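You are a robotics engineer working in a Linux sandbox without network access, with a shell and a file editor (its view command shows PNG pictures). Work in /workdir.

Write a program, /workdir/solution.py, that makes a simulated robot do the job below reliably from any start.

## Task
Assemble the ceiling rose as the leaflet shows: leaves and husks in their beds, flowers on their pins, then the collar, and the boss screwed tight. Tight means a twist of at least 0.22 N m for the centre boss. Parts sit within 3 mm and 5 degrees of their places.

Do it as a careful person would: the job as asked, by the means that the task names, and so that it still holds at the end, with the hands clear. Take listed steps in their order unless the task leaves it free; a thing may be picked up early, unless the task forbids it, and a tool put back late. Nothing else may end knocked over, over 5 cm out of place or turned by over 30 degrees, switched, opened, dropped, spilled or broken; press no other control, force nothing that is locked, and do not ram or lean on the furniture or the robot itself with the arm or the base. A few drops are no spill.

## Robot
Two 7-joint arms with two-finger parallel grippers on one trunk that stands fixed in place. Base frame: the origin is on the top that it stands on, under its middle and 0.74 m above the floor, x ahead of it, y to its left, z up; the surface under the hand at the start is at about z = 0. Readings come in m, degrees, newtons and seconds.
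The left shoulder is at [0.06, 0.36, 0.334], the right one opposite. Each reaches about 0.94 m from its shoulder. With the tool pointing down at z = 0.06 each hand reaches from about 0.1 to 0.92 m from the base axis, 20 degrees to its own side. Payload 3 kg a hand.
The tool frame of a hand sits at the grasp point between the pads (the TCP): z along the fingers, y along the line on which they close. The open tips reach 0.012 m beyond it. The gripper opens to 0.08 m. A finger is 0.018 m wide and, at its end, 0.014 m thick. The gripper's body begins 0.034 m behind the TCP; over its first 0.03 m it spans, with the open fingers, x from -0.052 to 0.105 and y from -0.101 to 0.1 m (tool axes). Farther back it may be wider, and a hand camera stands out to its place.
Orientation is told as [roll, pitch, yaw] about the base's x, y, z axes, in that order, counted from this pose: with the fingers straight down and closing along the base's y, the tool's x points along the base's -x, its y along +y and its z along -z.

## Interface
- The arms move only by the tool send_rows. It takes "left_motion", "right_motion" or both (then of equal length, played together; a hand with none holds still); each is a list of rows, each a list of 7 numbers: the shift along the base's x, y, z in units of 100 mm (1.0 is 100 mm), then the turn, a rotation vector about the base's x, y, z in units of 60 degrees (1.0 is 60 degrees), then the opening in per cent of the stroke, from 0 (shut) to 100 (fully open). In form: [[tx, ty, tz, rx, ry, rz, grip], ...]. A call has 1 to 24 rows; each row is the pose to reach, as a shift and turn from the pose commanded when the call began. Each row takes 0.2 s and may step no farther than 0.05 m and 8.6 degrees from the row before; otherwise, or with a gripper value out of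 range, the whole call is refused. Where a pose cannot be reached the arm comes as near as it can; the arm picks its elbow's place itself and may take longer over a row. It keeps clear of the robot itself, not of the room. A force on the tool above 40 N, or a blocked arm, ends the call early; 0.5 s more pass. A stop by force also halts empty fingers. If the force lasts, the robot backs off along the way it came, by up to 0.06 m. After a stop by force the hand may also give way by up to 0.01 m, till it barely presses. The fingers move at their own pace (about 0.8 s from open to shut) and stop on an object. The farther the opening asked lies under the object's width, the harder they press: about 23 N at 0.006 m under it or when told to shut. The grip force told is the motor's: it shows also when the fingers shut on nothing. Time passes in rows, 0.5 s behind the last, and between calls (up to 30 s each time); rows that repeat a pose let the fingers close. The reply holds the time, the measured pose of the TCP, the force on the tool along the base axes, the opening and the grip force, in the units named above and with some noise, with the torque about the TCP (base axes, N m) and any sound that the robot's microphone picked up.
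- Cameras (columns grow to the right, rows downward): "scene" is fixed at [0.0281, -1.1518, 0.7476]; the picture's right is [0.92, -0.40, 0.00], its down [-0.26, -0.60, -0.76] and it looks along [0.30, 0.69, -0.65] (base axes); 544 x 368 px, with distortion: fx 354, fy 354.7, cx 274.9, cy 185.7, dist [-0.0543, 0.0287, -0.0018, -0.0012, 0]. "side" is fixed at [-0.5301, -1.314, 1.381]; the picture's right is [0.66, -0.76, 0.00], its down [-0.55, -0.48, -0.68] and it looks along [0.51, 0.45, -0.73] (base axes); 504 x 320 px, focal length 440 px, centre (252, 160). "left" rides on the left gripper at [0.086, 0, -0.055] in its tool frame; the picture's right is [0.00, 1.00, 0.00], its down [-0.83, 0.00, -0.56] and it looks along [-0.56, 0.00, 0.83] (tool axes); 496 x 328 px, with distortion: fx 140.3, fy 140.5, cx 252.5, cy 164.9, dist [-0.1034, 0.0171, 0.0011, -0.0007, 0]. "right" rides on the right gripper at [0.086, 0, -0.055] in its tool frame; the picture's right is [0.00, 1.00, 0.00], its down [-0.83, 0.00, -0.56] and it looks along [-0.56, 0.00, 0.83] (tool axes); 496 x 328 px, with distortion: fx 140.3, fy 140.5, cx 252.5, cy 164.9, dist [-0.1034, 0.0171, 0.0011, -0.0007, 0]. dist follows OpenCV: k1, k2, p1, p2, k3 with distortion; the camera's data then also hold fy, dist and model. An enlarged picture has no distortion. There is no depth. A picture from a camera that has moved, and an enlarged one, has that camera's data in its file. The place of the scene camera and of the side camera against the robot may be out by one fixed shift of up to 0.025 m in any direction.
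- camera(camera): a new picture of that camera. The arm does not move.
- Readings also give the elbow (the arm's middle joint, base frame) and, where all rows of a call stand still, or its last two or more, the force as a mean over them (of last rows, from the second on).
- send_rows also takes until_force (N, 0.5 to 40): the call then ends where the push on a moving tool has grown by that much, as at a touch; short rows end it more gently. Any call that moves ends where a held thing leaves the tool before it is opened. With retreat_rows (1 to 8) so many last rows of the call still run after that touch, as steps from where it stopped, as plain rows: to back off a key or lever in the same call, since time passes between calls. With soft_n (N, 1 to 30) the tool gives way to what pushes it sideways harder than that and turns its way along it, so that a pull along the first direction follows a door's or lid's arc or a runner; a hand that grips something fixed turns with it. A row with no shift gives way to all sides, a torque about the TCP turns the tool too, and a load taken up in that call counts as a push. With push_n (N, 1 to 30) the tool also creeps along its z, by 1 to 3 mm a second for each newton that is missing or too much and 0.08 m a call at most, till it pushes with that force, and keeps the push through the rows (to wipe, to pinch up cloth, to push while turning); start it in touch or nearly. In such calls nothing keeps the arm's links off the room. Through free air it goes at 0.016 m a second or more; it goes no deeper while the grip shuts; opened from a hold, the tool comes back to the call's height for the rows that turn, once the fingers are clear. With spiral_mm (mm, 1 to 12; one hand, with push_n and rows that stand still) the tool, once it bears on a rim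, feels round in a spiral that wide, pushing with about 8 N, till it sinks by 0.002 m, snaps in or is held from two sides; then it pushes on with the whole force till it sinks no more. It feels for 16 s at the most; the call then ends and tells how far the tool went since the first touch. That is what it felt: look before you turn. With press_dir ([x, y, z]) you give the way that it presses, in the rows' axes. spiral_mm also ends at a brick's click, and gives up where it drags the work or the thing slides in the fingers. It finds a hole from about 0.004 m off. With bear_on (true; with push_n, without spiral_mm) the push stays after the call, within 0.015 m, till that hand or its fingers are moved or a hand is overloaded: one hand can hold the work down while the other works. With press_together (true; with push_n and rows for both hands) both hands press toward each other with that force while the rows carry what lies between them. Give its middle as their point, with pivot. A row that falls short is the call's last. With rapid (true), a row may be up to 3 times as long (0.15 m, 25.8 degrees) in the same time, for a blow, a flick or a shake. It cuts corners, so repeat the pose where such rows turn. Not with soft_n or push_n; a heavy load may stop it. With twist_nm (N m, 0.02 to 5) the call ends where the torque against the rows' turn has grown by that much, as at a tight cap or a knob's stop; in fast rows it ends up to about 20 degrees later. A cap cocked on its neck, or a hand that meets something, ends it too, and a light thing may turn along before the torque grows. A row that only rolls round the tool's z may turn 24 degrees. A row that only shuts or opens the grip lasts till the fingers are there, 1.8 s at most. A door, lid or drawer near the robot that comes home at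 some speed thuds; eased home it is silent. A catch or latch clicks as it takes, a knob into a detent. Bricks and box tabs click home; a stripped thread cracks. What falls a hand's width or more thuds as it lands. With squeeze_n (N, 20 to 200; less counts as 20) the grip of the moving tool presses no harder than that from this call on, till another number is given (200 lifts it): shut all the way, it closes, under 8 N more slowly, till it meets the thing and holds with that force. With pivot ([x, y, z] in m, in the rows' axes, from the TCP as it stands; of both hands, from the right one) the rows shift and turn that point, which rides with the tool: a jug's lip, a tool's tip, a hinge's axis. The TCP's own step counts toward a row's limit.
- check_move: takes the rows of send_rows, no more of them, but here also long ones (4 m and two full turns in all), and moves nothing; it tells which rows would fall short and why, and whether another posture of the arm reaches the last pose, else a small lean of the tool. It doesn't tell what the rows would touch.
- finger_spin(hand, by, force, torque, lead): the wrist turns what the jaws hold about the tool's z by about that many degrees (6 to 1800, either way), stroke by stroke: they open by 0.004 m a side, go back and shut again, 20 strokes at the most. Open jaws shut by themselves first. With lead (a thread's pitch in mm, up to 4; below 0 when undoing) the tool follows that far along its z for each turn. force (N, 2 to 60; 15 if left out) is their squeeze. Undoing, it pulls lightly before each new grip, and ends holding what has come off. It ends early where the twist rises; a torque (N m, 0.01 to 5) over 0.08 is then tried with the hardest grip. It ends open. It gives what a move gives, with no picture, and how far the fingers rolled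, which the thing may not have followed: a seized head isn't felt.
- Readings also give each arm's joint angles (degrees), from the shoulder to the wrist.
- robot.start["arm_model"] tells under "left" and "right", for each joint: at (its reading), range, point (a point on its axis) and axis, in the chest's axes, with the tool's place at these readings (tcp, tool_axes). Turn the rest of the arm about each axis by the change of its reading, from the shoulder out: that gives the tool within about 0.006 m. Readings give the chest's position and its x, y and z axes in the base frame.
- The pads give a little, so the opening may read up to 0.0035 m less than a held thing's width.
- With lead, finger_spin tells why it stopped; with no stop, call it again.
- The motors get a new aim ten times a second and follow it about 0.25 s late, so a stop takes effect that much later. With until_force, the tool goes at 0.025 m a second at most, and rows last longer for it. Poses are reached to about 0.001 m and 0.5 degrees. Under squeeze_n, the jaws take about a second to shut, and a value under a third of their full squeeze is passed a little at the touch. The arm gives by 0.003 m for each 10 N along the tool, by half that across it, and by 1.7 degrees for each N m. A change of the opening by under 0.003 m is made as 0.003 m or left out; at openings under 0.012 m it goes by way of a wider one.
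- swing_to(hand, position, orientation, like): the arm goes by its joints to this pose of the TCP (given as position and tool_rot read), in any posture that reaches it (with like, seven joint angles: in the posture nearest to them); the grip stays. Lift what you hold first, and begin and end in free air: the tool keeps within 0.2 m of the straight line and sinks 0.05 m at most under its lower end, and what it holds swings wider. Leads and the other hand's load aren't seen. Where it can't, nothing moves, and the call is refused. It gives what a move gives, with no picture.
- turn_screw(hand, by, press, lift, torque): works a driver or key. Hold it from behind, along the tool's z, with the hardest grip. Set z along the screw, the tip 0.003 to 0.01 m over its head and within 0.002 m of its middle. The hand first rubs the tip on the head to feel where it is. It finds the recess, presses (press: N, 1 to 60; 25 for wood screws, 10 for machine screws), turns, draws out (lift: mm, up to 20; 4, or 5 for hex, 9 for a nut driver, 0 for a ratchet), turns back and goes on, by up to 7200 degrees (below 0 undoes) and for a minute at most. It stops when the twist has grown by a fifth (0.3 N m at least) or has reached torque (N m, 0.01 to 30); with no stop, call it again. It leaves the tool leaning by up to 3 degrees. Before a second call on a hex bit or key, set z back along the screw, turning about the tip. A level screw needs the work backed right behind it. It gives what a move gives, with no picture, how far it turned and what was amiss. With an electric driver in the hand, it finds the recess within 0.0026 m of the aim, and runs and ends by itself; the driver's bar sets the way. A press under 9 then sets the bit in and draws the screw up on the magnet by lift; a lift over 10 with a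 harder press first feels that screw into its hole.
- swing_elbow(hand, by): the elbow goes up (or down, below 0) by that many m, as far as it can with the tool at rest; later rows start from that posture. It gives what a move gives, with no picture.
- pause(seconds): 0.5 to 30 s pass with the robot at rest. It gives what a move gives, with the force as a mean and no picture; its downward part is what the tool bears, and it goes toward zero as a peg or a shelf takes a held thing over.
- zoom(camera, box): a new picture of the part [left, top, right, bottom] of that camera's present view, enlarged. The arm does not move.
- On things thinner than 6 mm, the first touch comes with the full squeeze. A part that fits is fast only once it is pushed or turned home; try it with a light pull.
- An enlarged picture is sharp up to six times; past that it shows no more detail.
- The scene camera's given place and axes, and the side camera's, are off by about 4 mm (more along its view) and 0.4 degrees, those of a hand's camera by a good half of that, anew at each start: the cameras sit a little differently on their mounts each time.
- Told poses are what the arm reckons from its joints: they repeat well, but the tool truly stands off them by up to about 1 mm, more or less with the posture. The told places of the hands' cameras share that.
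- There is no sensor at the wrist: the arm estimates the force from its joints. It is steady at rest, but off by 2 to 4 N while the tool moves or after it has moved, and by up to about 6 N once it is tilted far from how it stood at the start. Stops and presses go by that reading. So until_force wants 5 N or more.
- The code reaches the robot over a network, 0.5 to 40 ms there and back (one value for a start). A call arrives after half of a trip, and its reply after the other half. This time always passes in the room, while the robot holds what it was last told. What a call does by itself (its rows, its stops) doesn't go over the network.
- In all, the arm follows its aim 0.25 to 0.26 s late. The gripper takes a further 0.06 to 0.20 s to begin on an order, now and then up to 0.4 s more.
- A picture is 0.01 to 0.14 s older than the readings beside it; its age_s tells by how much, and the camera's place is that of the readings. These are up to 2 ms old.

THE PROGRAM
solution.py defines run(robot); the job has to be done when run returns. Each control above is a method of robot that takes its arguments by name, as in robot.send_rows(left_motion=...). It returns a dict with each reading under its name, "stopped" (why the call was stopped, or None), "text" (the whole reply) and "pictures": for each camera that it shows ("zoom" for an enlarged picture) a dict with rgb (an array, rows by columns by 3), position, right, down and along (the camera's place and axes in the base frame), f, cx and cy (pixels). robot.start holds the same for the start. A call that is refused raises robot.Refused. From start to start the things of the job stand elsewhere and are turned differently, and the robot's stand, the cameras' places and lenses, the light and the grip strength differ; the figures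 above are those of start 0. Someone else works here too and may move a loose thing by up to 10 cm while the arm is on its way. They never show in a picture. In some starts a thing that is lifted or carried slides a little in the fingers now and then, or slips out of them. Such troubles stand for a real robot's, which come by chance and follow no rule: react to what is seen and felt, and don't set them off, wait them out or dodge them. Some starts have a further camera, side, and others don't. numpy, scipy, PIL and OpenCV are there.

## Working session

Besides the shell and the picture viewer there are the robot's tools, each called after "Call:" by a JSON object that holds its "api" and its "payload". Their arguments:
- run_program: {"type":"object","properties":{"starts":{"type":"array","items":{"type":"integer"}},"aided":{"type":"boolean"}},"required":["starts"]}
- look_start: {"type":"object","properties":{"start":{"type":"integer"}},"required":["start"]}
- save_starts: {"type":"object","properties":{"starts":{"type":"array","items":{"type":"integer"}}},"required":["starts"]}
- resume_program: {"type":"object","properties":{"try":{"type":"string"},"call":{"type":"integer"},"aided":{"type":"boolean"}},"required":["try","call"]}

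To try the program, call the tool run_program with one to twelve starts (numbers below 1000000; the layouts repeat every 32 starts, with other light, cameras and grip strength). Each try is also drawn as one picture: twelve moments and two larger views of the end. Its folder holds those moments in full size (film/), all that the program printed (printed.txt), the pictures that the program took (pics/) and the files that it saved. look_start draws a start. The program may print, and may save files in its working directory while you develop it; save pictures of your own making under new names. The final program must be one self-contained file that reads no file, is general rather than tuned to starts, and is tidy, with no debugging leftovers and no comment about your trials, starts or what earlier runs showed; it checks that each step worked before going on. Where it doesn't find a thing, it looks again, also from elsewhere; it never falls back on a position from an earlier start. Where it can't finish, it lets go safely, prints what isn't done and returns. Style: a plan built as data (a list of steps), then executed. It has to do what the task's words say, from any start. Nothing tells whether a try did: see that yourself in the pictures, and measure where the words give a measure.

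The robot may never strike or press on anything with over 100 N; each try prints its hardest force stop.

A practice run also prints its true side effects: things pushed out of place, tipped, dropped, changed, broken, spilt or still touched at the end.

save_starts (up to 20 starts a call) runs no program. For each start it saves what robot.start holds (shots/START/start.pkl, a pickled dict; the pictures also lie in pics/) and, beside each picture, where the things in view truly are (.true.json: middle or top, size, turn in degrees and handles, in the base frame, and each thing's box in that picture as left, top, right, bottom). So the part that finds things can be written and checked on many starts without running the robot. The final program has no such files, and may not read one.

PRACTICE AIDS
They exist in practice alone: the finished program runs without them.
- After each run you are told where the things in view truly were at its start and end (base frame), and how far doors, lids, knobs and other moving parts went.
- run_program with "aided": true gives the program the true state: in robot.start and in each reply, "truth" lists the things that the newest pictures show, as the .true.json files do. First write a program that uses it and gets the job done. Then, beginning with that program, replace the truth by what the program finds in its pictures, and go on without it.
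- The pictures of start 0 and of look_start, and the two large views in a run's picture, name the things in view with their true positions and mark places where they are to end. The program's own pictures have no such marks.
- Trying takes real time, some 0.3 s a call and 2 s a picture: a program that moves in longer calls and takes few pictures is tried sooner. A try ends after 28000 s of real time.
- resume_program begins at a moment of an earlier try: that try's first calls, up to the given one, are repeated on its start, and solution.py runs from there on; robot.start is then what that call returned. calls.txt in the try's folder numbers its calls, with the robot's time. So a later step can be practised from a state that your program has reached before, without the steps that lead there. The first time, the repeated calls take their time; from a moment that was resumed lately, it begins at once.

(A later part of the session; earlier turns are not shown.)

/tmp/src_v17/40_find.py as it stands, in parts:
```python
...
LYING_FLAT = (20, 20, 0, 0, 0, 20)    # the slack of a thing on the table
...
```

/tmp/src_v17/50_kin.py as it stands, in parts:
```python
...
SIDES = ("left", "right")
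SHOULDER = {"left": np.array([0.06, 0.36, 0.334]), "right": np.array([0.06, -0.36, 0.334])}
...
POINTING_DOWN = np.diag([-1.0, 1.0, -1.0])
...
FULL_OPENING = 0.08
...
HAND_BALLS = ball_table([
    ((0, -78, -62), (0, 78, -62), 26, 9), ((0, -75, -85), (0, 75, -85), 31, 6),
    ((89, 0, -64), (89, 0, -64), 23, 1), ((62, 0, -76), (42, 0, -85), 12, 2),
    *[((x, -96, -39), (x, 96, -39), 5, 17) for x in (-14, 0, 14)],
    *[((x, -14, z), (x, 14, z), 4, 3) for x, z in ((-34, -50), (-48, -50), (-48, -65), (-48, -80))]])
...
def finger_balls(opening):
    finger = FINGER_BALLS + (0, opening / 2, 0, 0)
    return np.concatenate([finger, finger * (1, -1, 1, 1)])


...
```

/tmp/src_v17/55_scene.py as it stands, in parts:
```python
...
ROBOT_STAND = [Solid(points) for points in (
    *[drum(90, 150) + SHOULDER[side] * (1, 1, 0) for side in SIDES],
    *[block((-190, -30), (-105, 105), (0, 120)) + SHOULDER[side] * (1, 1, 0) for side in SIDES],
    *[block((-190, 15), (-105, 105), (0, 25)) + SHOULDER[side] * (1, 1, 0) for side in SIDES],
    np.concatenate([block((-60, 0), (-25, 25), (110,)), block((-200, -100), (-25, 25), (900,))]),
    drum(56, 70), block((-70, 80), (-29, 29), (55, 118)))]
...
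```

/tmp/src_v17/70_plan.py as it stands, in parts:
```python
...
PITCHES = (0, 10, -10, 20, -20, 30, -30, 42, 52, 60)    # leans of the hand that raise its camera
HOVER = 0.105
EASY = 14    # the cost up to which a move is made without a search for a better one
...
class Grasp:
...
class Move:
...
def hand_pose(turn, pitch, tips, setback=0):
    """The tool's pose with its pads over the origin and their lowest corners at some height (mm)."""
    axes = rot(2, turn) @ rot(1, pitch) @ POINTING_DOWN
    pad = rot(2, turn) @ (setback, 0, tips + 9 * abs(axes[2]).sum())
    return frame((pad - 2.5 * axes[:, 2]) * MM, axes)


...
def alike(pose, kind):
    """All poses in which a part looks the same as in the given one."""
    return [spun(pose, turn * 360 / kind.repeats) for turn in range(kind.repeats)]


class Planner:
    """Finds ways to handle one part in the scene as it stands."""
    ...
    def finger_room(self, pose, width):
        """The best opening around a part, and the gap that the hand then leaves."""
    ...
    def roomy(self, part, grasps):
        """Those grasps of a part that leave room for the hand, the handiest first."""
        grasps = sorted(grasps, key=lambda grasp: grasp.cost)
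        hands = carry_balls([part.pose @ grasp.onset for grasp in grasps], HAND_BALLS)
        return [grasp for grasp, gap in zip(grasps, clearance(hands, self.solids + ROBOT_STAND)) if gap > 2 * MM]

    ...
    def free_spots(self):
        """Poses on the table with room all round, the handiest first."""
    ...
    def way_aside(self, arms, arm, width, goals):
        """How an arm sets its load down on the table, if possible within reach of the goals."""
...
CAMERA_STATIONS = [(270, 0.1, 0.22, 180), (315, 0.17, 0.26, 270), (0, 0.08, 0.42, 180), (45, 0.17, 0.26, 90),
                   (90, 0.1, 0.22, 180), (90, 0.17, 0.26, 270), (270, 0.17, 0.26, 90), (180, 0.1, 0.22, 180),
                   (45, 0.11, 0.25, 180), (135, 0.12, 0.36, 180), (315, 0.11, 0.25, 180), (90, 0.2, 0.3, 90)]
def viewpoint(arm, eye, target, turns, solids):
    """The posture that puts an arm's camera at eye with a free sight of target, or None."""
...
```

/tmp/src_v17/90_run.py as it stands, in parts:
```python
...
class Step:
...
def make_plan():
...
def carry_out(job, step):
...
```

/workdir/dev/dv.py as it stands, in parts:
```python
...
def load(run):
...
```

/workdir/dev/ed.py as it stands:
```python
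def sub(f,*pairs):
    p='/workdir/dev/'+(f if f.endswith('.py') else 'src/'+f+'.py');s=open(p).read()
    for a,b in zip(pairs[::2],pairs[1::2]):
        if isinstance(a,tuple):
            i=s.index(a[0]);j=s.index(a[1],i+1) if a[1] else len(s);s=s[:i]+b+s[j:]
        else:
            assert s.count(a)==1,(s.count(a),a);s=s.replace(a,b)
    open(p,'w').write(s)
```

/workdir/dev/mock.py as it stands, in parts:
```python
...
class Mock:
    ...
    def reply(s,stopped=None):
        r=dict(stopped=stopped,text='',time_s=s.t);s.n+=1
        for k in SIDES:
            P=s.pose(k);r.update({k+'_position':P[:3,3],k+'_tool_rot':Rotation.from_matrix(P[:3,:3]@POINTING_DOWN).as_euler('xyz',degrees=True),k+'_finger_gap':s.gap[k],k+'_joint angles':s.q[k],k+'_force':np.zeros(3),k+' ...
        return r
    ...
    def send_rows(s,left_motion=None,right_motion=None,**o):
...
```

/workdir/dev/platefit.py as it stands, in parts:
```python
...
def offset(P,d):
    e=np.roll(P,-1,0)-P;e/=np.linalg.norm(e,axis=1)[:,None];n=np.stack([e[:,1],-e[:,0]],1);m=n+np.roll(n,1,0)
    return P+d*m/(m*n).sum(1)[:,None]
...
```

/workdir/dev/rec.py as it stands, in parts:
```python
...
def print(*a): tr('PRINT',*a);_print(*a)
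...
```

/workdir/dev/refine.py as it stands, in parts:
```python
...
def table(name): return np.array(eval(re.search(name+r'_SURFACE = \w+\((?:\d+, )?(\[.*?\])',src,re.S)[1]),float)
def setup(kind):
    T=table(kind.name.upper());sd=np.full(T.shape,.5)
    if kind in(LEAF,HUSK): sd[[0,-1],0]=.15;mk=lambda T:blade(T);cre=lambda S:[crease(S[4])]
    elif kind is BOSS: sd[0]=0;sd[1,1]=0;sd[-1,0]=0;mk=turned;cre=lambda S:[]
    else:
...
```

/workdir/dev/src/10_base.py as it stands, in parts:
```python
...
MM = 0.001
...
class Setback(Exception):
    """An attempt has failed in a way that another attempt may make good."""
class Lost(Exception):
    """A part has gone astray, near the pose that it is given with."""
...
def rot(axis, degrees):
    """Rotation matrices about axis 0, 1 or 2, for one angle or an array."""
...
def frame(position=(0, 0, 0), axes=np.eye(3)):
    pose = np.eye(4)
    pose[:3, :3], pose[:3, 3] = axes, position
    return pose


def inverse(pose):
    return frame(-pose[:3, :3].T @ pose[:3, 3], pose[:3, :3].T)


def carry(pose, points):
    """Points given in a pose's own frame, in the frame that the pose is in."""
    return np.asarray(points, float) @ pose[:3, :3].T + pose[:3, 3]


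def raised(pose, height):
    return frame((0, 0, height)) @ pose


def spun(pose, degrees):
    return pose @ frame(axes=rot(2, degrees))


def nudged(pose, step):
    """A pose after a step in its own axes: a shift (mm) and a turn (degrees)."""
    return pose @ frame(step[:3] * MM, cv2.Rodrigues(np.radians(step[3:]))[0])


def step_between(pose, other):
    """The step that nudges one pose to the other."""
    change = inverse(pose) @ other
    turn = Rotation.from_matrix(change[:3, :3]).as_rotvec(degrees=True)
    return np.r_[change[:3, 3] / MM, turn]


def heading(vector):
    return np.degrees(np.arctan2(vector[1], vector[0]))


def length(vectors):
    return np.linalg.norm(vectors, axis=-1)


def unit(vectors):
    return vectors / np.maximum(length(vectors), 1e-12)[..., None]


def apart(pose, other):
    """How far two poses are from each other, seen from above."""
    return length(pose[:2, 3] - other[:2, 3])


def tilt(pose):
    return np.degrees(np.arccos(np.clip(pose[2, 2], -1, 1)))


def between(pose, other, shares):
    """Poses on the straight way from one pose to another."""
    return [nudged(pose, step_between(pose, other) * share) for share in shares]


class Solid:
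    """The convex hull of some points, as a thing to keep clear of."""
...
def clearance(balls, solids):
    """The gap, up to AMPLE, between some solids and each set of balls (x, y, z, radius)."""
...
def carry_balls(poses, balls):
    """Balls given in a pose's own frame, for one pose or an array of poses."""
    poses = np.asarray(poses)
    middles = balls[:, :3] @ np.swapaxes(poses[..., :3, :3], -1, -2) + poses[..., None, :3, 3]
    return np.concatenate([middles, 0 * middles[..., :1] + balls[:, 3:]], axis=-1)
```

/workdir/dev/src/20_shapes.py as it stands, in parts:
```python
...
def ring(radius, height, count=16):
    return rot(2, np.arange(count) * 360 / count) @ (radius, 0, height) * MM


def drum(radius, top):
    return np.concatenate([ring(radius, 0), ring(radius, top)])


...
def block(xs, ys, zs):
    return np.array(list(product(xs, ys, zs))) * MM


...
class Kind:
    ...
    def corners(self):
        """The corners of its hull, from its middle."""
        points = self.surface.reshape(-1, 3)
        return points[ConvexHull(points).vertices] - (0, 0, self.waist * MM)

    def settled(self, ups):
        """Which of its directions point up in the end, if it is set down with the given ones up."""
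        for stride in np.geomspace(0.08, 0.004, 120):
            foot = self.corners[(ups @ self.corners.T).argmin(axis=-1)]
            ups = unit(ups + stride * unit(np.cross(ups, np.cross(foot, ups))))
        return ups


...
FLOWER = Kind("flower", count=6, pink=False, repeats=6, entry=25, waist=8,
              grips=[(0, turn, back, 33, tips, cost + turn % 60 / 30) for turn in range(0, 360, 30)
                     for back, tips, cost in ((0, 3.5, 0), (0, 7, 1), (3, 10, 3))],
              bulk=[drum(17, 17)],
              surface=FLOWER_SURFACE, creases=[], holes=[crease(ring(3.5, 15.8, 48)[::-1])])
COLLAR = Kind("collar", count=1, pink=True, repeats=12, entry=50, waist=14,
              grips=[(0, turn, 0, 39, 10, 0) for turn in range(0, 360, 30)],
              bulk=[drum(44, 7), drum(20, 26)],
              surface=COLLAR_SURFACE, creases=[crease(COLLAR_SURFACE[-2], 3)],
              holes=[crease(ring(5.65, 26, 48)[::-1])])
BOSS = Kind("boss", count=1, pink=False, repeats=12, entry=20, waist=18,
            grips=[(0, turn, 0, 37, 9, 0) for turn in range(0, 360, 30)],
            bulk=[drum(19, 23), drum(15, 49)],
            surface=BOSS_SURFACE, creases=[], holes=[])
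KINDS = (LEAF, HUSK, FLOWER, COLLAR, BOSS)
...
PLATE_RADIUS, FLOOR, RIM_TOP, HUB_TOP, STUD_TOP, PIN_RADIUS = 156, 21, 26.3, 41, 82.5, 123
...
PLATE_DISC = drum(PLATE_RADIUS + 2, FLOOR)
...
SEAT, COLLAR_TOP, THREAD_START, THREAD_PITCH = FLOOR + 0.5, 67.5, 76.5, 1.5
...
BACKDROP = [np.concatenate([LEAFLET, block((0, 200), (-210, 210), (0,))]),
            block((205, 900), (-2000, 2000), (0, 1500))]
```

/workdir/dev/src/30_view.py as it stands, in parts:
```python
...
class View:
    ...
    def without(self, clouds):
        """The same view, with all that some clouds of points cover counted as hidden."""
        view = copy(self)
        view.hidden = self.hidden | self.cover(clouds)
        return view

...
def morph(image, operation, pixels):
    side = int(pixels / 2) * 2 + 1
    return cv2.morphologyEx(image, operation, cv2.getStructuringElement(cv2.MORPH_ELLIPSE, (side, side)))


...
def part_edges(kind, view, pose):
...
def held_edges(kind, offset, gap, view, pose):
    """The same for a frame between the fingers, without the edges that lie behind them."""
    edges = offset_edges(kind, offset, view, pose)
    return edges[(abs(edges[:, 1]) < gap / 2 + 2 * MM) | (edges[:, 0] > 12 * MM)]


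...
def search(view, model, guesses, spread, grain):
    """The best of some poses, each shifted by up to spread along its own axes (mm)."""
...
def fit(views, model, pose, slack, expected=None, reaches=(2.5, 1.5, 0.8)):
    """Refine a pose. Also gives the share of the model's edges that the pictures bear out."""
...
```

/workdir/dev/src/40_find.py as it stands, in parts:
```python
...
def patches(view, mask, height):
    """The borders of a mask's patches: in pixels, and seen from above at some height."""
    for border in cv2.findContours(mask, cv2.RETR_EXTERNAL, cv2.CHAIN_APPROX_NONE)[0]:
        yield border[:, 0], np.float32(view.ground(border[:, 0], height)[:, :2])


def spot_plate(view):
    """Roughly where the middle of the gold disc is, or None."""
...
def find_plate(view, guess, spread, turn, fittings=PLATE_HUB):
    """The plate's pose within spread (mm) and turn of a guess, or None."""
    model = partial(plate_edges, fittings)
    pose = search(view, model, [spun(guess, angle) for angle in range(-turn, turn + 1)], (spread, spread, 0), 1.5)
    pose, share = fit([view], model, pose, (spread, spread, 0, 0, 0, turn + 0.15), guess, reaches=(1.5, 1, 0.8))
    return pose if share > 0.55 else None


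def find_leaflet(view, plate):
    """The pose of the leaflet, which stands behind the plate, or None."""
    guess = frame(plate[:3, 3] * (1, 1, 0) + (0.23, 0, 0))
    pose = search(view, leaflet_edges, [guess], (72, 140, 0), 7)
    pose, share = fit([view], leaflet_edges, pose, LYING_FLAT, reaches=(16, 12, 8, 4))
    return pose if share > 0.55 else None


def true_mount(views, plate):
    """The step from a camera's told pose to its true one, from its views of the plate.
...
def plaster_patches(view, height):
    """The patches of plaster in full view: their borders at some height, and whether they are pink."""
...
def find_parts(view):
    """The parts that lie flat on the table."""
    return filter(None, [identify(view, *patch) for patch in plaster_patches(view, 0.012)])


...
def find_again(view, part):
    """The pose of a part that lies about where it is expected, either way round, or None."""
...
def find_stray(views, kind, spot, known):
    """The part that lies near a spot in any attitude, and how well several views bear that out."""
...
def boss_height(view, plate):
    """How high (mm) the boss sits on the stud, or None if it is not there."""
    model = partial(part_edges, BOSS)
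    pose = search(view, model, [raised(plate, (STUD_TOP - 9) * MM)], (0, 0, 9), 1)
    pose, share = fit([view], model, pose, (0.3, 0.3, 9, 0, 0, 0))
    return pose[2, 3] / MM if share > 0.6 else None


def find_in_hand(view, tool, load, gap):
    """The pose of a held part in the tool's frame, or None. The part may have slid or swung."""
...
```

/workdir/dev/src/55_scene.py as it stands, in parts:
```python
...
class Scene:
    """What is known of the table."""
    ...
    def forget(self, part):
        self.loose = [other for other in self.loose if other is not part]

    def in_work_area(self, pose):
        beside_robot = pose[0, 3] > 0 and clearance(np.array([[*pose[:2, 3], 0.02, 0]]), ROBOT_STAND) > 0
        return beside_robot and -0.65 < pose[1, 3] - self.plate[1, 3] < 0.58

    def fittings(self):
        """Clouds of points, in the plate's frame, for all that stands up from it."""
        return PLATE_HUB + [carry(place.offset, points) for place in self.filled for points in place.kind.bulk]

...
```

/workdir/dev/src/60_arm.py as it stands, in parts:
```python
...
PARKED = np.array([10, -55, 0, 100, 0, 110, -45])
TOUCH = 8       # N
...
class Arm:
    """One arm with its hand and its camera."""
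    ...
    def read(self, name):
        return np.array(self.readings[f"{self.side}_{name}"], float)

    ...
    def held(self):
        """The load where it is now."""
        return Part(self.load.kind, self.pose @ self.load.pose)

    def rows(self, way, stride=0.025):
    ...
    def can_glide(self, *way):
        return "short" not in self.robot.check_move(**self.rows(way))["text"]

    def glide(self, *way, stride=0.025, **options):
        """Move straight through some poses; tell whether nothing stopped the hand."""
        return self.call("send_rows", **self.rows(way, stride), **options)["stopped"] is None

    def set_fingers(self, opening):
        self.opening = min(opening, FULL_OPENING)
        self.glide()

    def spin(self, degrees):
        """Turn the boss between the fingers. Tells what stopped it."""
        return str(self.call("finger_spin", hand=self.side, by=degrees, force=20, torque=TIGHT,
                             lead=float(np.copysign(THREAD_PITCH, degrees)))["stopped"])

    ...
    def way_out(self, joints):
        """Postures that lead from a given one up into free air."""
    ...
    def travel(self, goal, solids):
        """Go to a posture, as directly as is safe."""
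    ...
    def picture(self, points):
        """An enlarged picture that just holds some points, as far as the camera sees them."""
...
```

```bash
cd /workdir/dev; cp -r src /tmp/src_v18; python - <<'E'
from ed import sub
sub('10_base',('class Lost','# ------------------------------------------------------------------ geometry'),'''class Lost(Setback):
    """A part has gone astray, near the pose that it is given with."""

    def __init__(self, part, how):
        super().__init__(f"a {part.kind.name} {how}")
        self.spot = part.middle()


''')
sub('20_shapes','''    bulk: list           # clouds of points whose hulls hold it
''','''    spans: list          # where fingers can hold it in any attitude: x, their way of closing, and the width
    bulk: list           # clouds of points whose hulls hold it
''','''            grips=[(14, turn, 0, 38, 7, 0) for turn in (0, 180)],
''','''            grips=[(14, turn, 0, 38, 7, 0) for turn in (0, 180)],
            spans=[(14, (0, 1, 0), 38), (14, (0, 0, 1), 20), (-15, (0, 0, 1), 20)],
''','''            + [(0, turn, 0, 38, 10, 3) for turn in (90, 270)],
''','''            + [(0, turn, 0, 38, 10, 3) for turn in (90, 270)],
            spans=[(6, (0, 1, 0), 19), (0, (1, 0, 0), 38), (2, (0, 0, 1), 22)],
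''','''              bulk=[drum(17, 17)],
''','''              spans=[(0, way, 33) for way in SPOKES] + [(0, (0, 0, 1), 17)],
              bulk=[drum(17, 17)],
''','''              bulk=[drum(44, 7), drum(20, 26)],
''','''              spans=[(0, way, 39) for way in SPOKES],
              bulk=[drum(44, 7), drum(20, 26)],
''','''            bulk=[drum(19, 23), drum(15, 49)],
''','''            spans=[(0, way, 37) for way in SPOKES],
            bulk=[drum(19, 23), drum(15, 49)],
''','''LEAF = Kind("leaf"''','''SPOKES = unit(ring(1, 0, 12)[:6])

LEAF = Kind("leaf"''','''(0, 48.8)])

SPOKES''','''(0, 48.8)])
SPOKES''')
sub('30_view',('def offset_edges','def wall_edges'),'''def held_edges(kind, offset, gap, view, pose):
    """A part's edges in a frame between the fingers, in which it has the pose offset, but for those behind them."""
    edges = part_edges(kind, view, pose @ offset)
    edges[:, :3] = carry(offset, edges[:, :3])
    return edges[(abs(edges[:, 1]) < gap / 2 + 2 * MM) | (edges[:, 0] > 12 * MM)]


''')
sub('40_find',('def find_again','def stray_map'),'''def find_again(view, part):
    """An upright part that lies about where it is expected, either way round, or None."""
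    model = partial(part_edges, part.kind)
    turns = (-6, 0, 6, 174, 180, 186) if part.kind.repeats == 1 else np.arange(-3, 3) * 60 / part.kind.repeats
    guess = search(view, model, [spun(part.pose, turn) for turn in turns], (6, 6, 0), 1.2)
    pose, share = fit([view], model, guess, LYING_FLAT)
    return Part(part.kind, pose) if share > 0.65 else None


''',('        for pixels, border in patches(view, morph(np.uint8(mask > view.hidden)','            enclosed'),'''        shown = np.uint8((mask & (gleam > 0.3)) > view.hidden)
        for pixels, border in patches(view, morph(shown, cv2.MORPH_OPEN, 6 / view.scale), height):
''','''guess, reaches=(1.5, 1, 0.8))
    return pose if share > 0.55 else None''','''guess, reaches=(1.5, 1, 0.8))
    return pose if share > (0.55 if turn else 0.48) else None''')
sub('55_scene','''        return np.concatenate(self.bulk()).mean(axis=0)
''','''        return carry(self.pose, (0, 0, self.kind.waist * MM))
''',('    def grounded(self)','    def skin'),'''    def upright(self):
        """The part as it would stand on the table below."""
        turn = Rotation.align_vectors([(0, 0, 1)], [self.pose[:3, 2]])[0].as_matrix()
        return Part(self.kind, frame(self.middle() * (1, 1, 0), turn @ self.pose[:3, :3]))

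    def grounded(self):
        """The part set exactly on the table, and upright, as far as it nearly lies so."""
        heights = carry(self.pose, self.kind.surface)[..., 2]
        if heights.min() > 5 * MM:
            return self
        level = np.ptp(heights[1]) < 7 * MM and tilt(self.pose) < 90
        return self.upright() if level else Part(self.kind, raised(self.pose, -heights.min()))

''',('    def add(self, part)','    def forget'),'''    def parts(self):
        return self.loose + [self.due(place) for place in self.filled]

    def add(self, part):
        """Take a loose part into the list, instead of any that was thought to lie there."""
        self.loose = [other for other in self.loose if length(other.middle() - part.middle()) > 12 * MM] + [part]
        return part

''',('    def in_work_area','    def fittings'),'''    def in_work_area(self, spot):
        beside_robot = spot[0] > 0 and clearance(np.array([[*spot, 0]]), ROBOT_STAND) > 0
        return beside_robot and -0.65 < spot[1] - self.plate[1, 3] < 0.58

''','''    def solids(self, without=None):''','''    def goals(self, place):
        return alike(self.plate @ place.offset, place.kind)

    def misfit(self, part, place):
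        """The step from its place to a part."""
        return step_between(nearest(self.goals(place), part.pose), part.pose)

    def sits_right(self, part, place):
        if part.kind is not place.kind:
            return False
        misfit = self.misfit(part, place)
        foot = carry(nudged(np.eye(4), misfit), part.kind.surface[1])
        return (length(misfit[:2]) < 2.5 and foot[:, 2].max() < 3 * MM and tilt(part.pose) < 15
                and (abs(misfit[5]) < 3.5 or place.kind is BOSS))

    def solids(self, without=None):''','''@dataclass(eq=False)
class Part:''','''def alike(pose, kind):
    """All poses in which a part looks the same as in the given one."""
    return [spun(pose, turn * 360 / kind.repeats) for turn in range(kind.repeats)]


def nearest(poses, pose):
    """The one of some poses that is turned most like the given one."""
    return min(poses, key=lambda other: length(step_between(pose, other)[3:]))


@dataclass(eq=False)
class Part:''')
sub('60_arm','''        self.load = None            # the part in the hand, with its pose in the tool's frame
''','''        self.load = None            # the part in the hand, with its pose in the tool's frame
        self.hover = None           # the pose from which the hand has gone down among the things
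''',('''        if self.load and (self.read("finger_gap") < 6 * MM or''','''            part, self.load'''),'''        if "left the tool" in str(reply["stopped"]):
            self.readings.update(self.robot.send_rows(**self.rows([])))
        if self.load and self.read("finger_gap") < 6 * MM:
''','''        stops = self.way_out(goal) + self.way_out''','''        hover, self.hover = self.hover, None
        if hover is not None and hover[2, 3] > self.pose[2, 3] + 0.01:
            self.glide(raised(self.pose, (hover[2, 3] - self.pose[2, 3]) / 3), hover, stride=0.012)
        stops = self.way_out(goal) + self.way_out''')
sub('70_plan',('def way_down','class Planner'),'''def releases(load):
    """Poses of the tool that leave its load on the table at the origin, with their costs, the best first.

    It costs a little if the part has to drop or tip, and much if it may not come to rest upright.
    """
    kind, hand = load.kind, np.concatenate([HAND_BALLS, finger_balls(0.06)])
    axes = np.array([load.pose[:3, :3].T] + [rot(0, roll) @ rot(1, pitch) @ POINTING_DOWN
                                             for roll in (0, 35, -35) for pitch in range(-60, 101, 10)])
    ups = axes[:, 2] @ load.pose[:3, :3]
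    places = (ups @ -kind.corners.T).max(axis=1)[:, None] * (0, 0, 1) - axes @ load.middle()
    drops = np.maximum(2.5 * MM - places[:, 2] - (axes[:, 2] @ hand[:, :3].T - hand[:, 3]).min(axis=1), 0)
    rests = kind.settled(unit(ups[:, None] + 0.25 * np.r_[np.eye(3), -np.eye(3)]))
    costs = drops / (3 * MM) + 4 * np.arccos(np.clip(ups[:, 2], -1, 1)) + 20 * (1 - rests[..., 2].mean(axis=1))
    costs[1:] += 1
    return [(costs[index], raised(frame(places[index], axes[index]), drops[index])) for index in np.argsort(costs)]


def askew_grasps(part):
    """Grasps of a part in any attitude. The closing fingers take up a little of its slope."""
    kind, grasps = part.kind, []
    for (x, way, width), sign in product(kind.spans, (1, -1)):
        across = sign * part.pose[:3, :3] @ way
        slope = np.degrees(np.arcsin(np.clip(across[2], -1, 1)))
        lean = slope - np.clip(slope, -15, 15)
        hold = inverse(part.pose) @ frame(carry(part.pose, (x * MM, 0, kind.waist * MM)), rot(2, heading(across) - 90))
        for pitch, tips in product(PITCHES, (-9, -5, -2, 1)) if abs(slope) < 48 else ():
            pose, onset = [hold @ frame(axes=rot(0, roll)) @ hand_pose(0, pitch, tips) for roll in (slope, lean)]
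            cost = abs(pitch) / 20 + abs(slope) / 8 + (tips + 9) / 3 + 3 * way[2]
            grasps.append(Grasp(pose, width * MM, cost, onset, (width + abs(slope - lean) / 5) * MM))
    own = [Solid(points) for points in kind.bulk]
    return [grasp for grasp in grasps
            if clearance(carry_balls(grasp.pose, np.r_[HAND_BALLS, finger_balls(grasp.width + 8 * MM)]), own) > 0]


def way_down(pose, kind):
    hover = frame(pose[:3, 2] * (-0.06, -0.06, 0)) @ raised(pose, HOVER)
    return [hover, raised(pose, kind.entry * MM), pose]


''',('    def best_reach','    def free_spots'),'''    def reachable(self, arms, part, grasps):
        """Those grasps of a part that an arm can come down to, the handiest first."""
        return (grasp for grasp in self.roomy(part, grasps)
                if any(self.reach(arm, part.pose @ grasp.onset, grasp.span) for arm in arms))

    def best_reach(self, arm, poses, width):
        reaches = [self.reach(arm, pose, width) for pose in poses]
        return min(filter(None, reaches), key=lambda reach: reach.cost, default=None)

''',('        grasps = list(islice((grasp for grasp in self.roomy','        found = []'),'''        grasps = list(islice(self.reachable(arms, part, grasps), 20))
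''','''        hands = carry_balls([part.pose @ grasp.onset for grasp in grasps], HAND_BALLS)
''','''        hands = carry_balls(np.reshape([part.pose @ grasp.onset for grasp in grasps], (-1, 4, 4)), HAND_BALLS)
''',('    def way_aside','# Where a camera looks'),'''    def way_aside(self, arms, arm, load, width, goals=()):
        """How an arm sets a load down on the table, if possible upright and within reach of the goals."""
        for cost, release in releases(load)[:12]:
            fallback = None
            for poses in self.free_spots():
                reaches = [self.reach(arm, pose @ release, width) for pose in poses]
                for reach in sorted(filter(None, reaches), key=lambda reach: reach.cost):
                    reach = replace(reach, cost=reach.cost + cost)
                    if not goals or self.move(arms, Part(self.kind, reach.way[-1] @ load.pose).upright(), goals):
                        return reach
                    fallback = fallback or reach
            if fallback:
                return fallback
        return None

    def rescue(self, arms, part):
        """The best move that takes up a part which lies askew and turns it toward upright."""
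        grasps = [replace(grasp, cost=grasp.cost + releases(Part(self.kind, inverse(grasp.pose)))[0][0])
                  for grasp in self.roomy(part, askew_grasps(part))]
        found = []
        for grasp, arm in product(islice(self.reachable(arms, part, grasps), 6), arms):
            pick = self.reach(arm, part.pose @ grasp.onset, grasp.span)
            put = pick and self.way_aside(arms, arm, Part(self.kind, inverse(grasp.pose)), grasp.width)
            if put:
                goal = put.way[-1] @ inverse(grasp.pose)
                found.append(Move(arm, part, grasp, goal, pick, grasp.cost + pick.cost + put.cost))
        return min(found, key=lambda move: move.cost, default=None)


''')
E
cat > src/80_job.py <<'E'
# ------------------------------------------------------------------- the work

class Job:
    """The steps of the job. Each checks its own result and raises Setback if that is wrong."""

    def __init__(self, robot):
        readings = dict(robot.start)
        self.robot = robot
        self.arms = [Arm(robot, side, readings) for side in SIDES]
        self.scene = Scene()
        self.mishaps = []    # arms and tool poses that have gone wrong
        self.trail = None    # where a part last went astray
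        self.unfound = []    # the kinds that the last search left lacking
        self.searches = 0

    # Moving

    def holder(self):
        return next((arm for arm in self.arms if arm.load), None)

    def go(self, arm, joints):
        solids = self.scene.solids()
        for other in self.arms:
            if other is not arm and abs(other.read("joint angles") - PARKED).max() > 10:
                other.travel(PARKED, solids)
        arm.travel(joints, solids)

    def hover(self, arm, reach):
        try:
            self.go(arm, reach.joints)
        except Setback:
            self.mishaps.append((arm.side, reach.way[-1]))
            raise
        arm.opening = 0 if arm.load else FULL_OPENING
        arm.glide(reach.way[0])

    def lower(self, arm, pose, kind):
        """Come down to a pose from its hover, ever slower. Tells whether nothing was in the way."""
        hover, entry, _ = way_down(pose, kind)
        if not arm.can_glide(hover, entry, pose):
            self.mishaps.append((arm.side, pose))
            raise Setback(f"the {arm.side} arm does not reach down there")
        arm.hover = hover
        return (arm.glide(hover, *between(hover, entry, [0.6]), stride=0.012)
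                and arm.glide(entry, stride=0.005, until_force=TOUCH)
                and arm.glide(pose, stride=0.0025, until_force=TOUCH))

    def rise(self, arm, kind):
        arm.glide(*way_down(arm.pose, kind)[1::-1], stride=0.012)

    # Looking

    def look_from(self, eye, target, points, turns=(0, 180), arms=None):
        """A view of some points from the given eye, or None if no camera gets there."""
        solids = self.scene.solids()
        for arm in arms or sorted(self.arms, key=lambda arm: length(SHOULDER[arm.side] - target)):
            joints = viewpoint(arm, np.array(eye), target, turns, solids)
            if joints is not None:
                try:
                    self.go(arm, joints)
                except Setback:
                    continue
                arm.set_fingers(0 if arm.load else FULL_OPENING)
                return arm.picture(points)
        return None

    def views_of(self, spot, radius, slant):
        """Views of all within a radius (mm) of a spot, from one side after another."""
        for height, bearing in product((0.14, 0.26), (180, 60, 300, 120, 240, 0)):
            eye = spot + rot(2, bearing + 25 * self.searches) @ (slant, 0, 1) * (height + radius * MM)
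            view = self.look_from(eye, spot, ring(radius, 0) + spot, range(0, 360, 45))
            if view:
                yield view.without([carry(self.scene.leaflet, BACKDROP[0])])

    def overviews(self):
        """Wide views of where a part went astray and then of the whole table, each time from other places."""
        shift = rot(2, 130 * self.searches) @ (0.05 * bool(self.searches), 0, 0)
        middle = self.scene.plate[:3, 3] + shift
        spots = [] if self.trail is None else [self.trail * (1, 1, 0) + shift, self.trail * (1, 1, 0) - 2 * shift]
        spots += [middle + (x, y, 0) for row, y in enumerate((-0.45, -0.15, 0.15, 0.45))
                  for x in (-0.15, 0.18)[::(-1) ** row]]
        for spot in spots:
            eye = (np.clip(spot[0], middle[0] - 0.05, middle[0] + 0.1), spot[1], 0.5)
            view = self.look_from(eye, spot, block((-240, 240), (-250, 250), (0,)) + spot)
            if view:
                yield view

    def note_parts(self, view):
        """Bring the list of the parts that lie upright on the table up to date with a view."""
        scene = self.scene
        askew = [points for part in scene.loose if part.askew() for points in part.bulk()]
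        for part in find_parts(view.without([carry(scene.plate, PLATE_DISC), carry(scene.leaflet, BACKDROP[0])] + askew)):
            if scene.in_work_area(part.middle()):
                scene.add(part)

    def note_part(self, arm, part):
        """An upright part as the hand that hovers over it sees it."""
        view = arm.picture(carry(part.pose, ring(100, 0)))
        self.scene.forget(part)
        self.note_parts(view)
        found = find_again(view, part)
        if not found:
            raise Lost(part, "is not where it was")
        return self.scene.add(found)

    def note_plate(self, view):
        plate = find_plate(view, self.scene.plate, 3, 0, self.scene.fittings())
        if plate is None:
            self.locate_plate()
            raise Setback("the plate is not where it was")
        self.scene.plate = plate

    def note_load(self, arm):
        """Measure how the part lies in the hand. Tells whether that worked."""
        view = arm.picture(carry(arm.held().pose, np.concatenate(arm.load.kind.bulk) * 1.2))
        pose = find_in_hand(view, arm.pose, arm.load, arm.read("finger_gap"))
        if pose is not None:
            arm.load.pose = pose
        return pose is not None

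    # Taking stock

    def lift_hands(self):
        for arm in self.arms:
            if not arm.glide(raised(arm.pose, max(0.4 - arm.pose[2, 3], 0))):
                raise Setback(f"the {arm.side} hand does not rise")

    def locate_plate(self):
        for y in (-0.15, 0.25, -0.5):
            view = self.look_from((0.33, y, 0.5), (0.33, y, 0), block((100, 560), (-520, 520), (0,)) + (0, y, 0))
            middle = spot_plate(view) if view else None
            if middle is None:
                continue
            view = self.look_from(middle + (0, -np.copysign(0.15, middle[1]), 0.36), middle,
                                  ring(170, FLOOR) + middle, turns=range(0, 360, 90))
            axes = np.eye(3) if self.scene.plate is None else self.scene.plate[:3, :3]
            plate = find_plate(view, frame(middle, axes), 12, 30, self.scene.fittings()) if view else None
            if plate is not None:
                self.scene.plate = plate
                return
        raise Setback("the backplate is not to be seen")

    def locate_leaflet(self):
        middle = self.scene.plate[:3, 3]
        for y in (0, 0.1, -0.1):
            view = self.look_from(middle + (0.1, y, 0.48), middle + (0.2, 0, 0),
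                                  block((100, 350), (-300, 300), (0, 100)) + middle)
            self.scene.leaflet = find_leaflet(view, self.scene.plate) if view else None
            if self.scene.leaflet is not None:
                return
        raise Setback("the leaflet is not to be seen")

    def check_camera(self, side):
        """Find how a hand's camera sits on its mount and sees colours, from views of the plate from several sides."""
        arm, plate = self.arms[SIDES.index(side)], self.scene.plate
        views = []
        for bearing, distance, height, turn in CAMERA_STATIONS:
            eye = plate[:3, 3] + rot(2, bearing) @ (distance, 0, height)
            target = plate[:3, 3] if turn == 180 else eye * (1, 1, 0)
            view = self.look_from(eye, target, carry(plate, ring(145, FLOOR)), [bearing + turn], [arm])
            if view:
                views.append(view)
            if len(views) == 6:
                break
        arm.mount, self.scene.plate = true_mount(views, plate)
        arm.cast = np.median([np.median(view.tint[view.without([carry(plate, PLATE_DISC)]).hidden == 0])
                              for view in views])

    def survey(self):
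        for view in self.overviews():
            self.note_parts(view)

    def lacking(self):
        """The kinds of which not all parts are accounted for."""
        known = [part.kind for part in self.scene.parts() + [arm.load for arm in self.arms if arm.load]]
        return [kind for kind in KINDS if known.count(kind) < kind.count]

    def examine(self, spot):
        """Look at a spot from three sides, and note a lacking part that lies there in any attitude."""
        views = list(islice(self.views_of(spot, 85, 0.5), 3))
        finds = [find_stray(views, kind, spot, self.scene.parts()) for kind in self.lacking() if len(views) > 1]
        part, merit = max(finds, key=lambda find: find[1], default=(None, 0))
        if merit > 0.4:
            self.scene.add(part)

    def seek(self):
        """Examine all plaster that no known part accounts for, till no part is lacking."""
        scene, tried = self.scene, []
        self.searches += 1
        trail = scene.plate[:3, 3] if self.trail is None else self.trail
        for view in self.overviews():
            known = [carry(scene.leaflet, BACKDROP[0])] + [points for part in scene.parts() for points in part.bulk()]
            patches_seen = [(np.r_[border.mean(axis=0), 0.02], any(kind.pink == pink for kind in self.lacking()))
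                            for border, pink in plaster_patches(view.without(known), 0.02)]
            for spot, _ in sorted(patches_seen, key=lambda patch: length(patch[0] - trail) - 0.2 * patch[1]):
                if self.lacking() and scene.in_work_area(spot) and all(length(spot - other) > 0.025 for other in tried):
                    tried.append(spot)
                    self.examine(spot)
            if not self.lacking():
                break
        self.trail, self.unfound = None, self.lacking()

    # Handling the parts

    def choose(self, place):
        """The next thing to do toward filling a place: a move there, or to a better spot on the table."""
        scene, goals = self.scene, self.scene.goals(place)
        for part in filter(Part.askew, scene.loose):
            move = Planner(scene, part, self.mishaps).rescue(self.arms, part)
            if move:
                return move
        parts = sorted((part for part in scene.loose if part.kind is place.kind and not part.askew()),
                       key=lambda part: apart(part.pose, goals[0]))
        planners, found = [(part, Planner(scene, part, self.mishaps)) for part in parts], []
        for part, planner in planners:
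            found += filter(None, [planner.move(self.arms, part, goals)])
            if found and found[-1].cost < EASY:
                return found[-1]
        best = min(found, key=lambda move: move.cost, default=None)
        for grasps, (part, planner) in product((neat_grasps, rough_grasps), planners):
            relay = planner.relay(self.arms, part, goals, grasps(place.kind))
            if relay and not (best and best.cost < relay.cost + 4):
                best = relay
            if best and best.cost < EASY + 6:
                break
        if not best:
            scene.loose = [part for part in scene.loose if part.kind is not place.kind]
            self.seek()
            raise Setback(f"no {place.kind.name} was to be had")
        return best

    def pick(self, move):
        arm, grasp, kind = move.arm, move.grasp, move.part.kind
        self.hover(arm, move.pick)
        part = move.part if move.part.askew() else self.note_part(arm, move.part)
        pose = nearest([pose @ grasp.onset for pose in alike(part.pose, kind)], arm.pose)
        opening, gap = Planner(self.scene, part, self.mishaps).finger_room(pose, grasp.span)
        if gap < MM or length(step_between(arm.pose, pose)[3:]) > 16:
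            raise Setback(f"a {kind.name} has to be taken another way")
        arm.set_fingers(opening)
        free = self.lower(arm, pose, kind)
        self.scene.forget(part)
        if free:
            arm.set_fingers(0)
            if abs(arm.read("finger_gap") - grasp.width) < 6 * MM:
                arm.load = Part(kind, inverse(arm.pose) @ pose @ inverse(grasp.pose))
                self.rise(arm, kind)
                return
        arm.set_fingers(opening)
        self.rise(arm, kind)
        self.mishaps.append((arm.side, pose))
        raise Lost(part, "has escaped the fingers")

    def let_go(self, arm, opening):
        """Release the load and rise from it. Gives the part as it was let go."""
        part, arm.load = arm.held(), None
        arm.set_fingers(min(opening, arm.read("finger_gap") + 9 * MM))
        self.rise(arm, part.kind)
        arm.set_fingers(FULL_OPENING)
        self.trail = part.middle()
        return part

    def set_aside(self, arm, goals=()):
        """Put the load on a free spot of the table, if possible one from which it can reach a goal."""
        self.note_load(arm)
        planner = Planner(self.scene, arm.load, self.mishaps)
        reach = planner.way_aside(self.arms, arm, arm.load, arm.read("finger_gap") + MM, goals)
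        if not reach:
            raise Setback(f"there is no room to put a {arm.load.kind.name} down")
        self.hover(arm, reach)
        self.lower(arm, reach.way[-1], arm.load.kind)
        part = self.let_go(arm, reach.opening).grounded()
        if part.askew():
            self.examine(part.upright().middle())
        else:
            self.scene.add(part)

    def insert(self, arm, place, planner):
        """Lower the load from the hover into its place. Tells whether it has gone in."""
        scene, kind = self.scene, place.kind
        pose = raised(nearest(scene.goals(place), arm.held().pose), -0.3 * MM) @ inverse(arm.load.pose)
        if planner.finger_room(pose, arm.read("finger_gap"))[1] < 0:
            return False
        self.lower(arm, pose, kind)
        if kind.repeats > 1 and 4 < scene.misfit(arm.held(), place)[2] < kind.entry:
            arm.glide(push_n=TOUCH, spiral_mm=3, press_dir=[0, 0, -1])
        self.note_load(arm)
        misfit = scene.misfit(arm.held(), place)
        if misfit[2] > 3:
            self.rise(arm, kind)
            return False
        if abs(misfit[5]) > 1.2 and kind in (FLOWER, COLLAR):
            arm.glide(spun(arm.held().pose, -misfit[5]) @ inverse(arm.load.pose), until_force=TOUCH)
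        return True

    def seat(self, arm, place):
        """Bring the load to its place and let go there; or keep it, if it does not go in."""
        for _ in range(3):
            goals, planner = self.scene.goals(place), Planner(self.scene, arm.load, self.mishaps)
            reach = planner.best_reach(arm, goals @ inverse(arm.load.pose), arm.read("finger_gap") + MM)
            if not reach or reach.cost > 2 * EASY:
                return
            self.hover(arm, reach)
            self.note_plate(arm.picture(carry(goals[0], ring(85, 0))).without(arm.held().bulk()))
            if not self.note_load(arm):
                return
            if self.insert(arm, place, Planner(self.scene, arm.load, self.mishaps)):
                part = self.let_go(arm, reach.opening)
                view = arm.picture(carry(goals[0], ring(85, 0)))
                self.note_plate(view.without(part.bulk()))
                self.check_place(place, view)
                return
        self.mishaps.append((arm.side, reach.way[-1]))

    def check_place(self, place, view):
        """Count a place as filled if a view, or else a closer look, shows its part in it."""
        scene, due = self.scene, self.scene.due(place)
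        scene.filled = [other for other in scene.filled if other is not place]
        nearer = [points for other in scene.parts() for points in other.bulk()
                  if length(points.mean(axis=0) - view.pose[:3, 3]) < length(due.middle() - view.pose[:3, 3]) - 0.015]
        found = find_again(view.without(nearer), due)
        if found and scene.sits_right(found, place):
            scene.add(found)
        else:
            self.examine(due.middle())
        if not scene.holds_its_part(place):
            raise Lost(due, "does not sit in its place")

    def fit_part(self, place):
        for _ in range(6):
            if not self.holder() and self.lacking() not in ([], self.unfound):
                self.seek()
            if self.scene.holds_its_part(place):
                return
            goals, direct = self.scene.goals(place), True
            if not self.holder():
                move = self.choose(place)
                self.pick(move)
                direct = apart(move.goal, goals[0]) < MM
            arm = self.holder()
            wanted = arm.load.kind is place.kind
            if wanted and direct:
                self.seat(arm, place)
            if arm.load:
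                self.set_aside(arm, goals if wanted else ())
        raise Setback(f"the {place.kind.name} does not go into its place")

    def inspect(self, places):
        """Make sure that all of some places still hold their parts."""
        for place in places:
            self.fit_part(place)
        view = next(self.views_of(self.scene.plate[:3, 3], PLATE_RADIUS + 15, 0.15), None)
        if not view:
            raise Setback("no camera gets over the plate")
        self.note_plate(view)
        for place in places:
            self.check_place(place, view)

    def run_down(self, arm, grip_height):
        """Turn the boss till it is tight on the collar, backing off where it binds before. Tells whether it is."""
        for _ in range(12):
            stop = arm.spin(900)
            rest = (arm.pose[2, 3] - grip_height) / MM - COLLAR_TOP
            if "twist" in stop and rest > 3:
                arm.spin(-360)
            elif "twist" in stop or rest < -3:
                return "twist" in stop
        return False

    def screw_boss(self, place):
        """Run the boss down its thread and tighten it."""
        self.fit_part(place)
        scene, boss = self.scene, self.scene.due(place)
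        others = [other for other in scene.filled if other is not place]
        planner = Planner(replace(scene, filled=others), boss, self.mishaps)
        reaches = {arm: planner.best_reach(arm, scene.goals(place) @ hand_pose(0, 0, 9), 37 * MM) for arm in self.arms}
        arm = min(filter(reaches.get, self.arms), key=lambda arm: reaches[arm].cost, default=None)
        if not arm:
            raise Setback("no hand reaches the boss from above")
        self.hover(arm, reaches[arm])
        self.note_plate(arm.picture(carry(boss.pose, ring(85, 0))))
        grip = scene.due(place).pose @ inverse(boss.pose) @ reaches[arm].way[-1]
        arm.set_fingers(reaches[arm].opening)
        tight = self.lower(arm, grip, BOSS) and self.run_down(arm, grip[2, 3] - boss.pose[2, 3])
        arm.set_fingers(reaches[arm].opening)
        self.rise(arm, BOSS)
        arm.set_fingers(FULL_OPENING)
        view = arm.picture(carry(boss.pose, ring(85, 0)))
        self.note_plate(view)
        height = boss_height(view, scene.plate)
        if height is None:
            self.check_place(place, view)
            raise Setback("the boss's height is not to be seen")
        place.offset[2, 3] = height * MM
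        if not tight or height > COLLAR_TOP + 3:
            self.mishaps.append((arm.side, grip))
            raise Setback("the boss is not tight on the collar")

    def put_down(self):
        if self.holder():
            self.set_aside(self.holder())

    def clear_hands(self):
        """Park the arms. A part that has found no better spot is set down on whatever lies below it."""
        arm = self.holder()
        if arm:
            arm.glide(raised(arm.pose, -arm.pose[2, 3]), until_force=TOUCH)
            self.let_go(arm, FULL_OPENING)
        self.go(self.arms[0], PARKED)


E
python - <<'E'
from ed import sub
sub('55_scene','''    def solids(self, without=None):''','''    def holds_its_part(self, place):
        """Whether a place is filled. A loose part that has been seen to sit right in it fills it from now on."""
        part = next((part for part in self.loose if self.sits_right(part, place)), None)
        if part and place not in self.filled:
            self.forget(part)
            self.filled.append(place)
        return place in self.filled

    def solids(self, without=None):''')
sub('80_job','''    def insert(self, arm, place, planner):''','''    def insert(self, arm, place):''','''if planner.finger_room(pose, arm.read("finger_gap"))[1] < 0:''','''if Planner(scene, arm.load, self.mishaps).finger_room(pose, arm.read("finger_gap"))[1] < 0:''',
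'self.insert(arm, place, Planner(self.scene, arm.load, self.mishaps))','self.insert(arm, place)')
sub('90_run',('def carry_out',''),'''def carry_out(job, step):
    """Tells whether the step has worked within its tries."""
    for _ in range(step.tries):
        try:
            step.action(job, *step.details)
            return True
        except (Setback, job.robot.Refused) as setback:
            print(f"{step.title}: {setback}")
            if isinstance(setback, Lost):
                job.trail = setback.spot
    return False


def run(robot):
    job, plan = Job(robot), make_plan()
    while plan and carry_out(job, plan[0]):
        plan.pop(0)
    carry_out(job, Step("put down what is held", Job.put_down))
    last = Step("clear the hands", Job.clear_hands)
    if not carry_out(job, last):
        plan.append(last)
    print("Not done: " + "; ".join(step.title for step in plan) if plan else "The rose is assembled.")
''')
E
```

```text
(no output)
```

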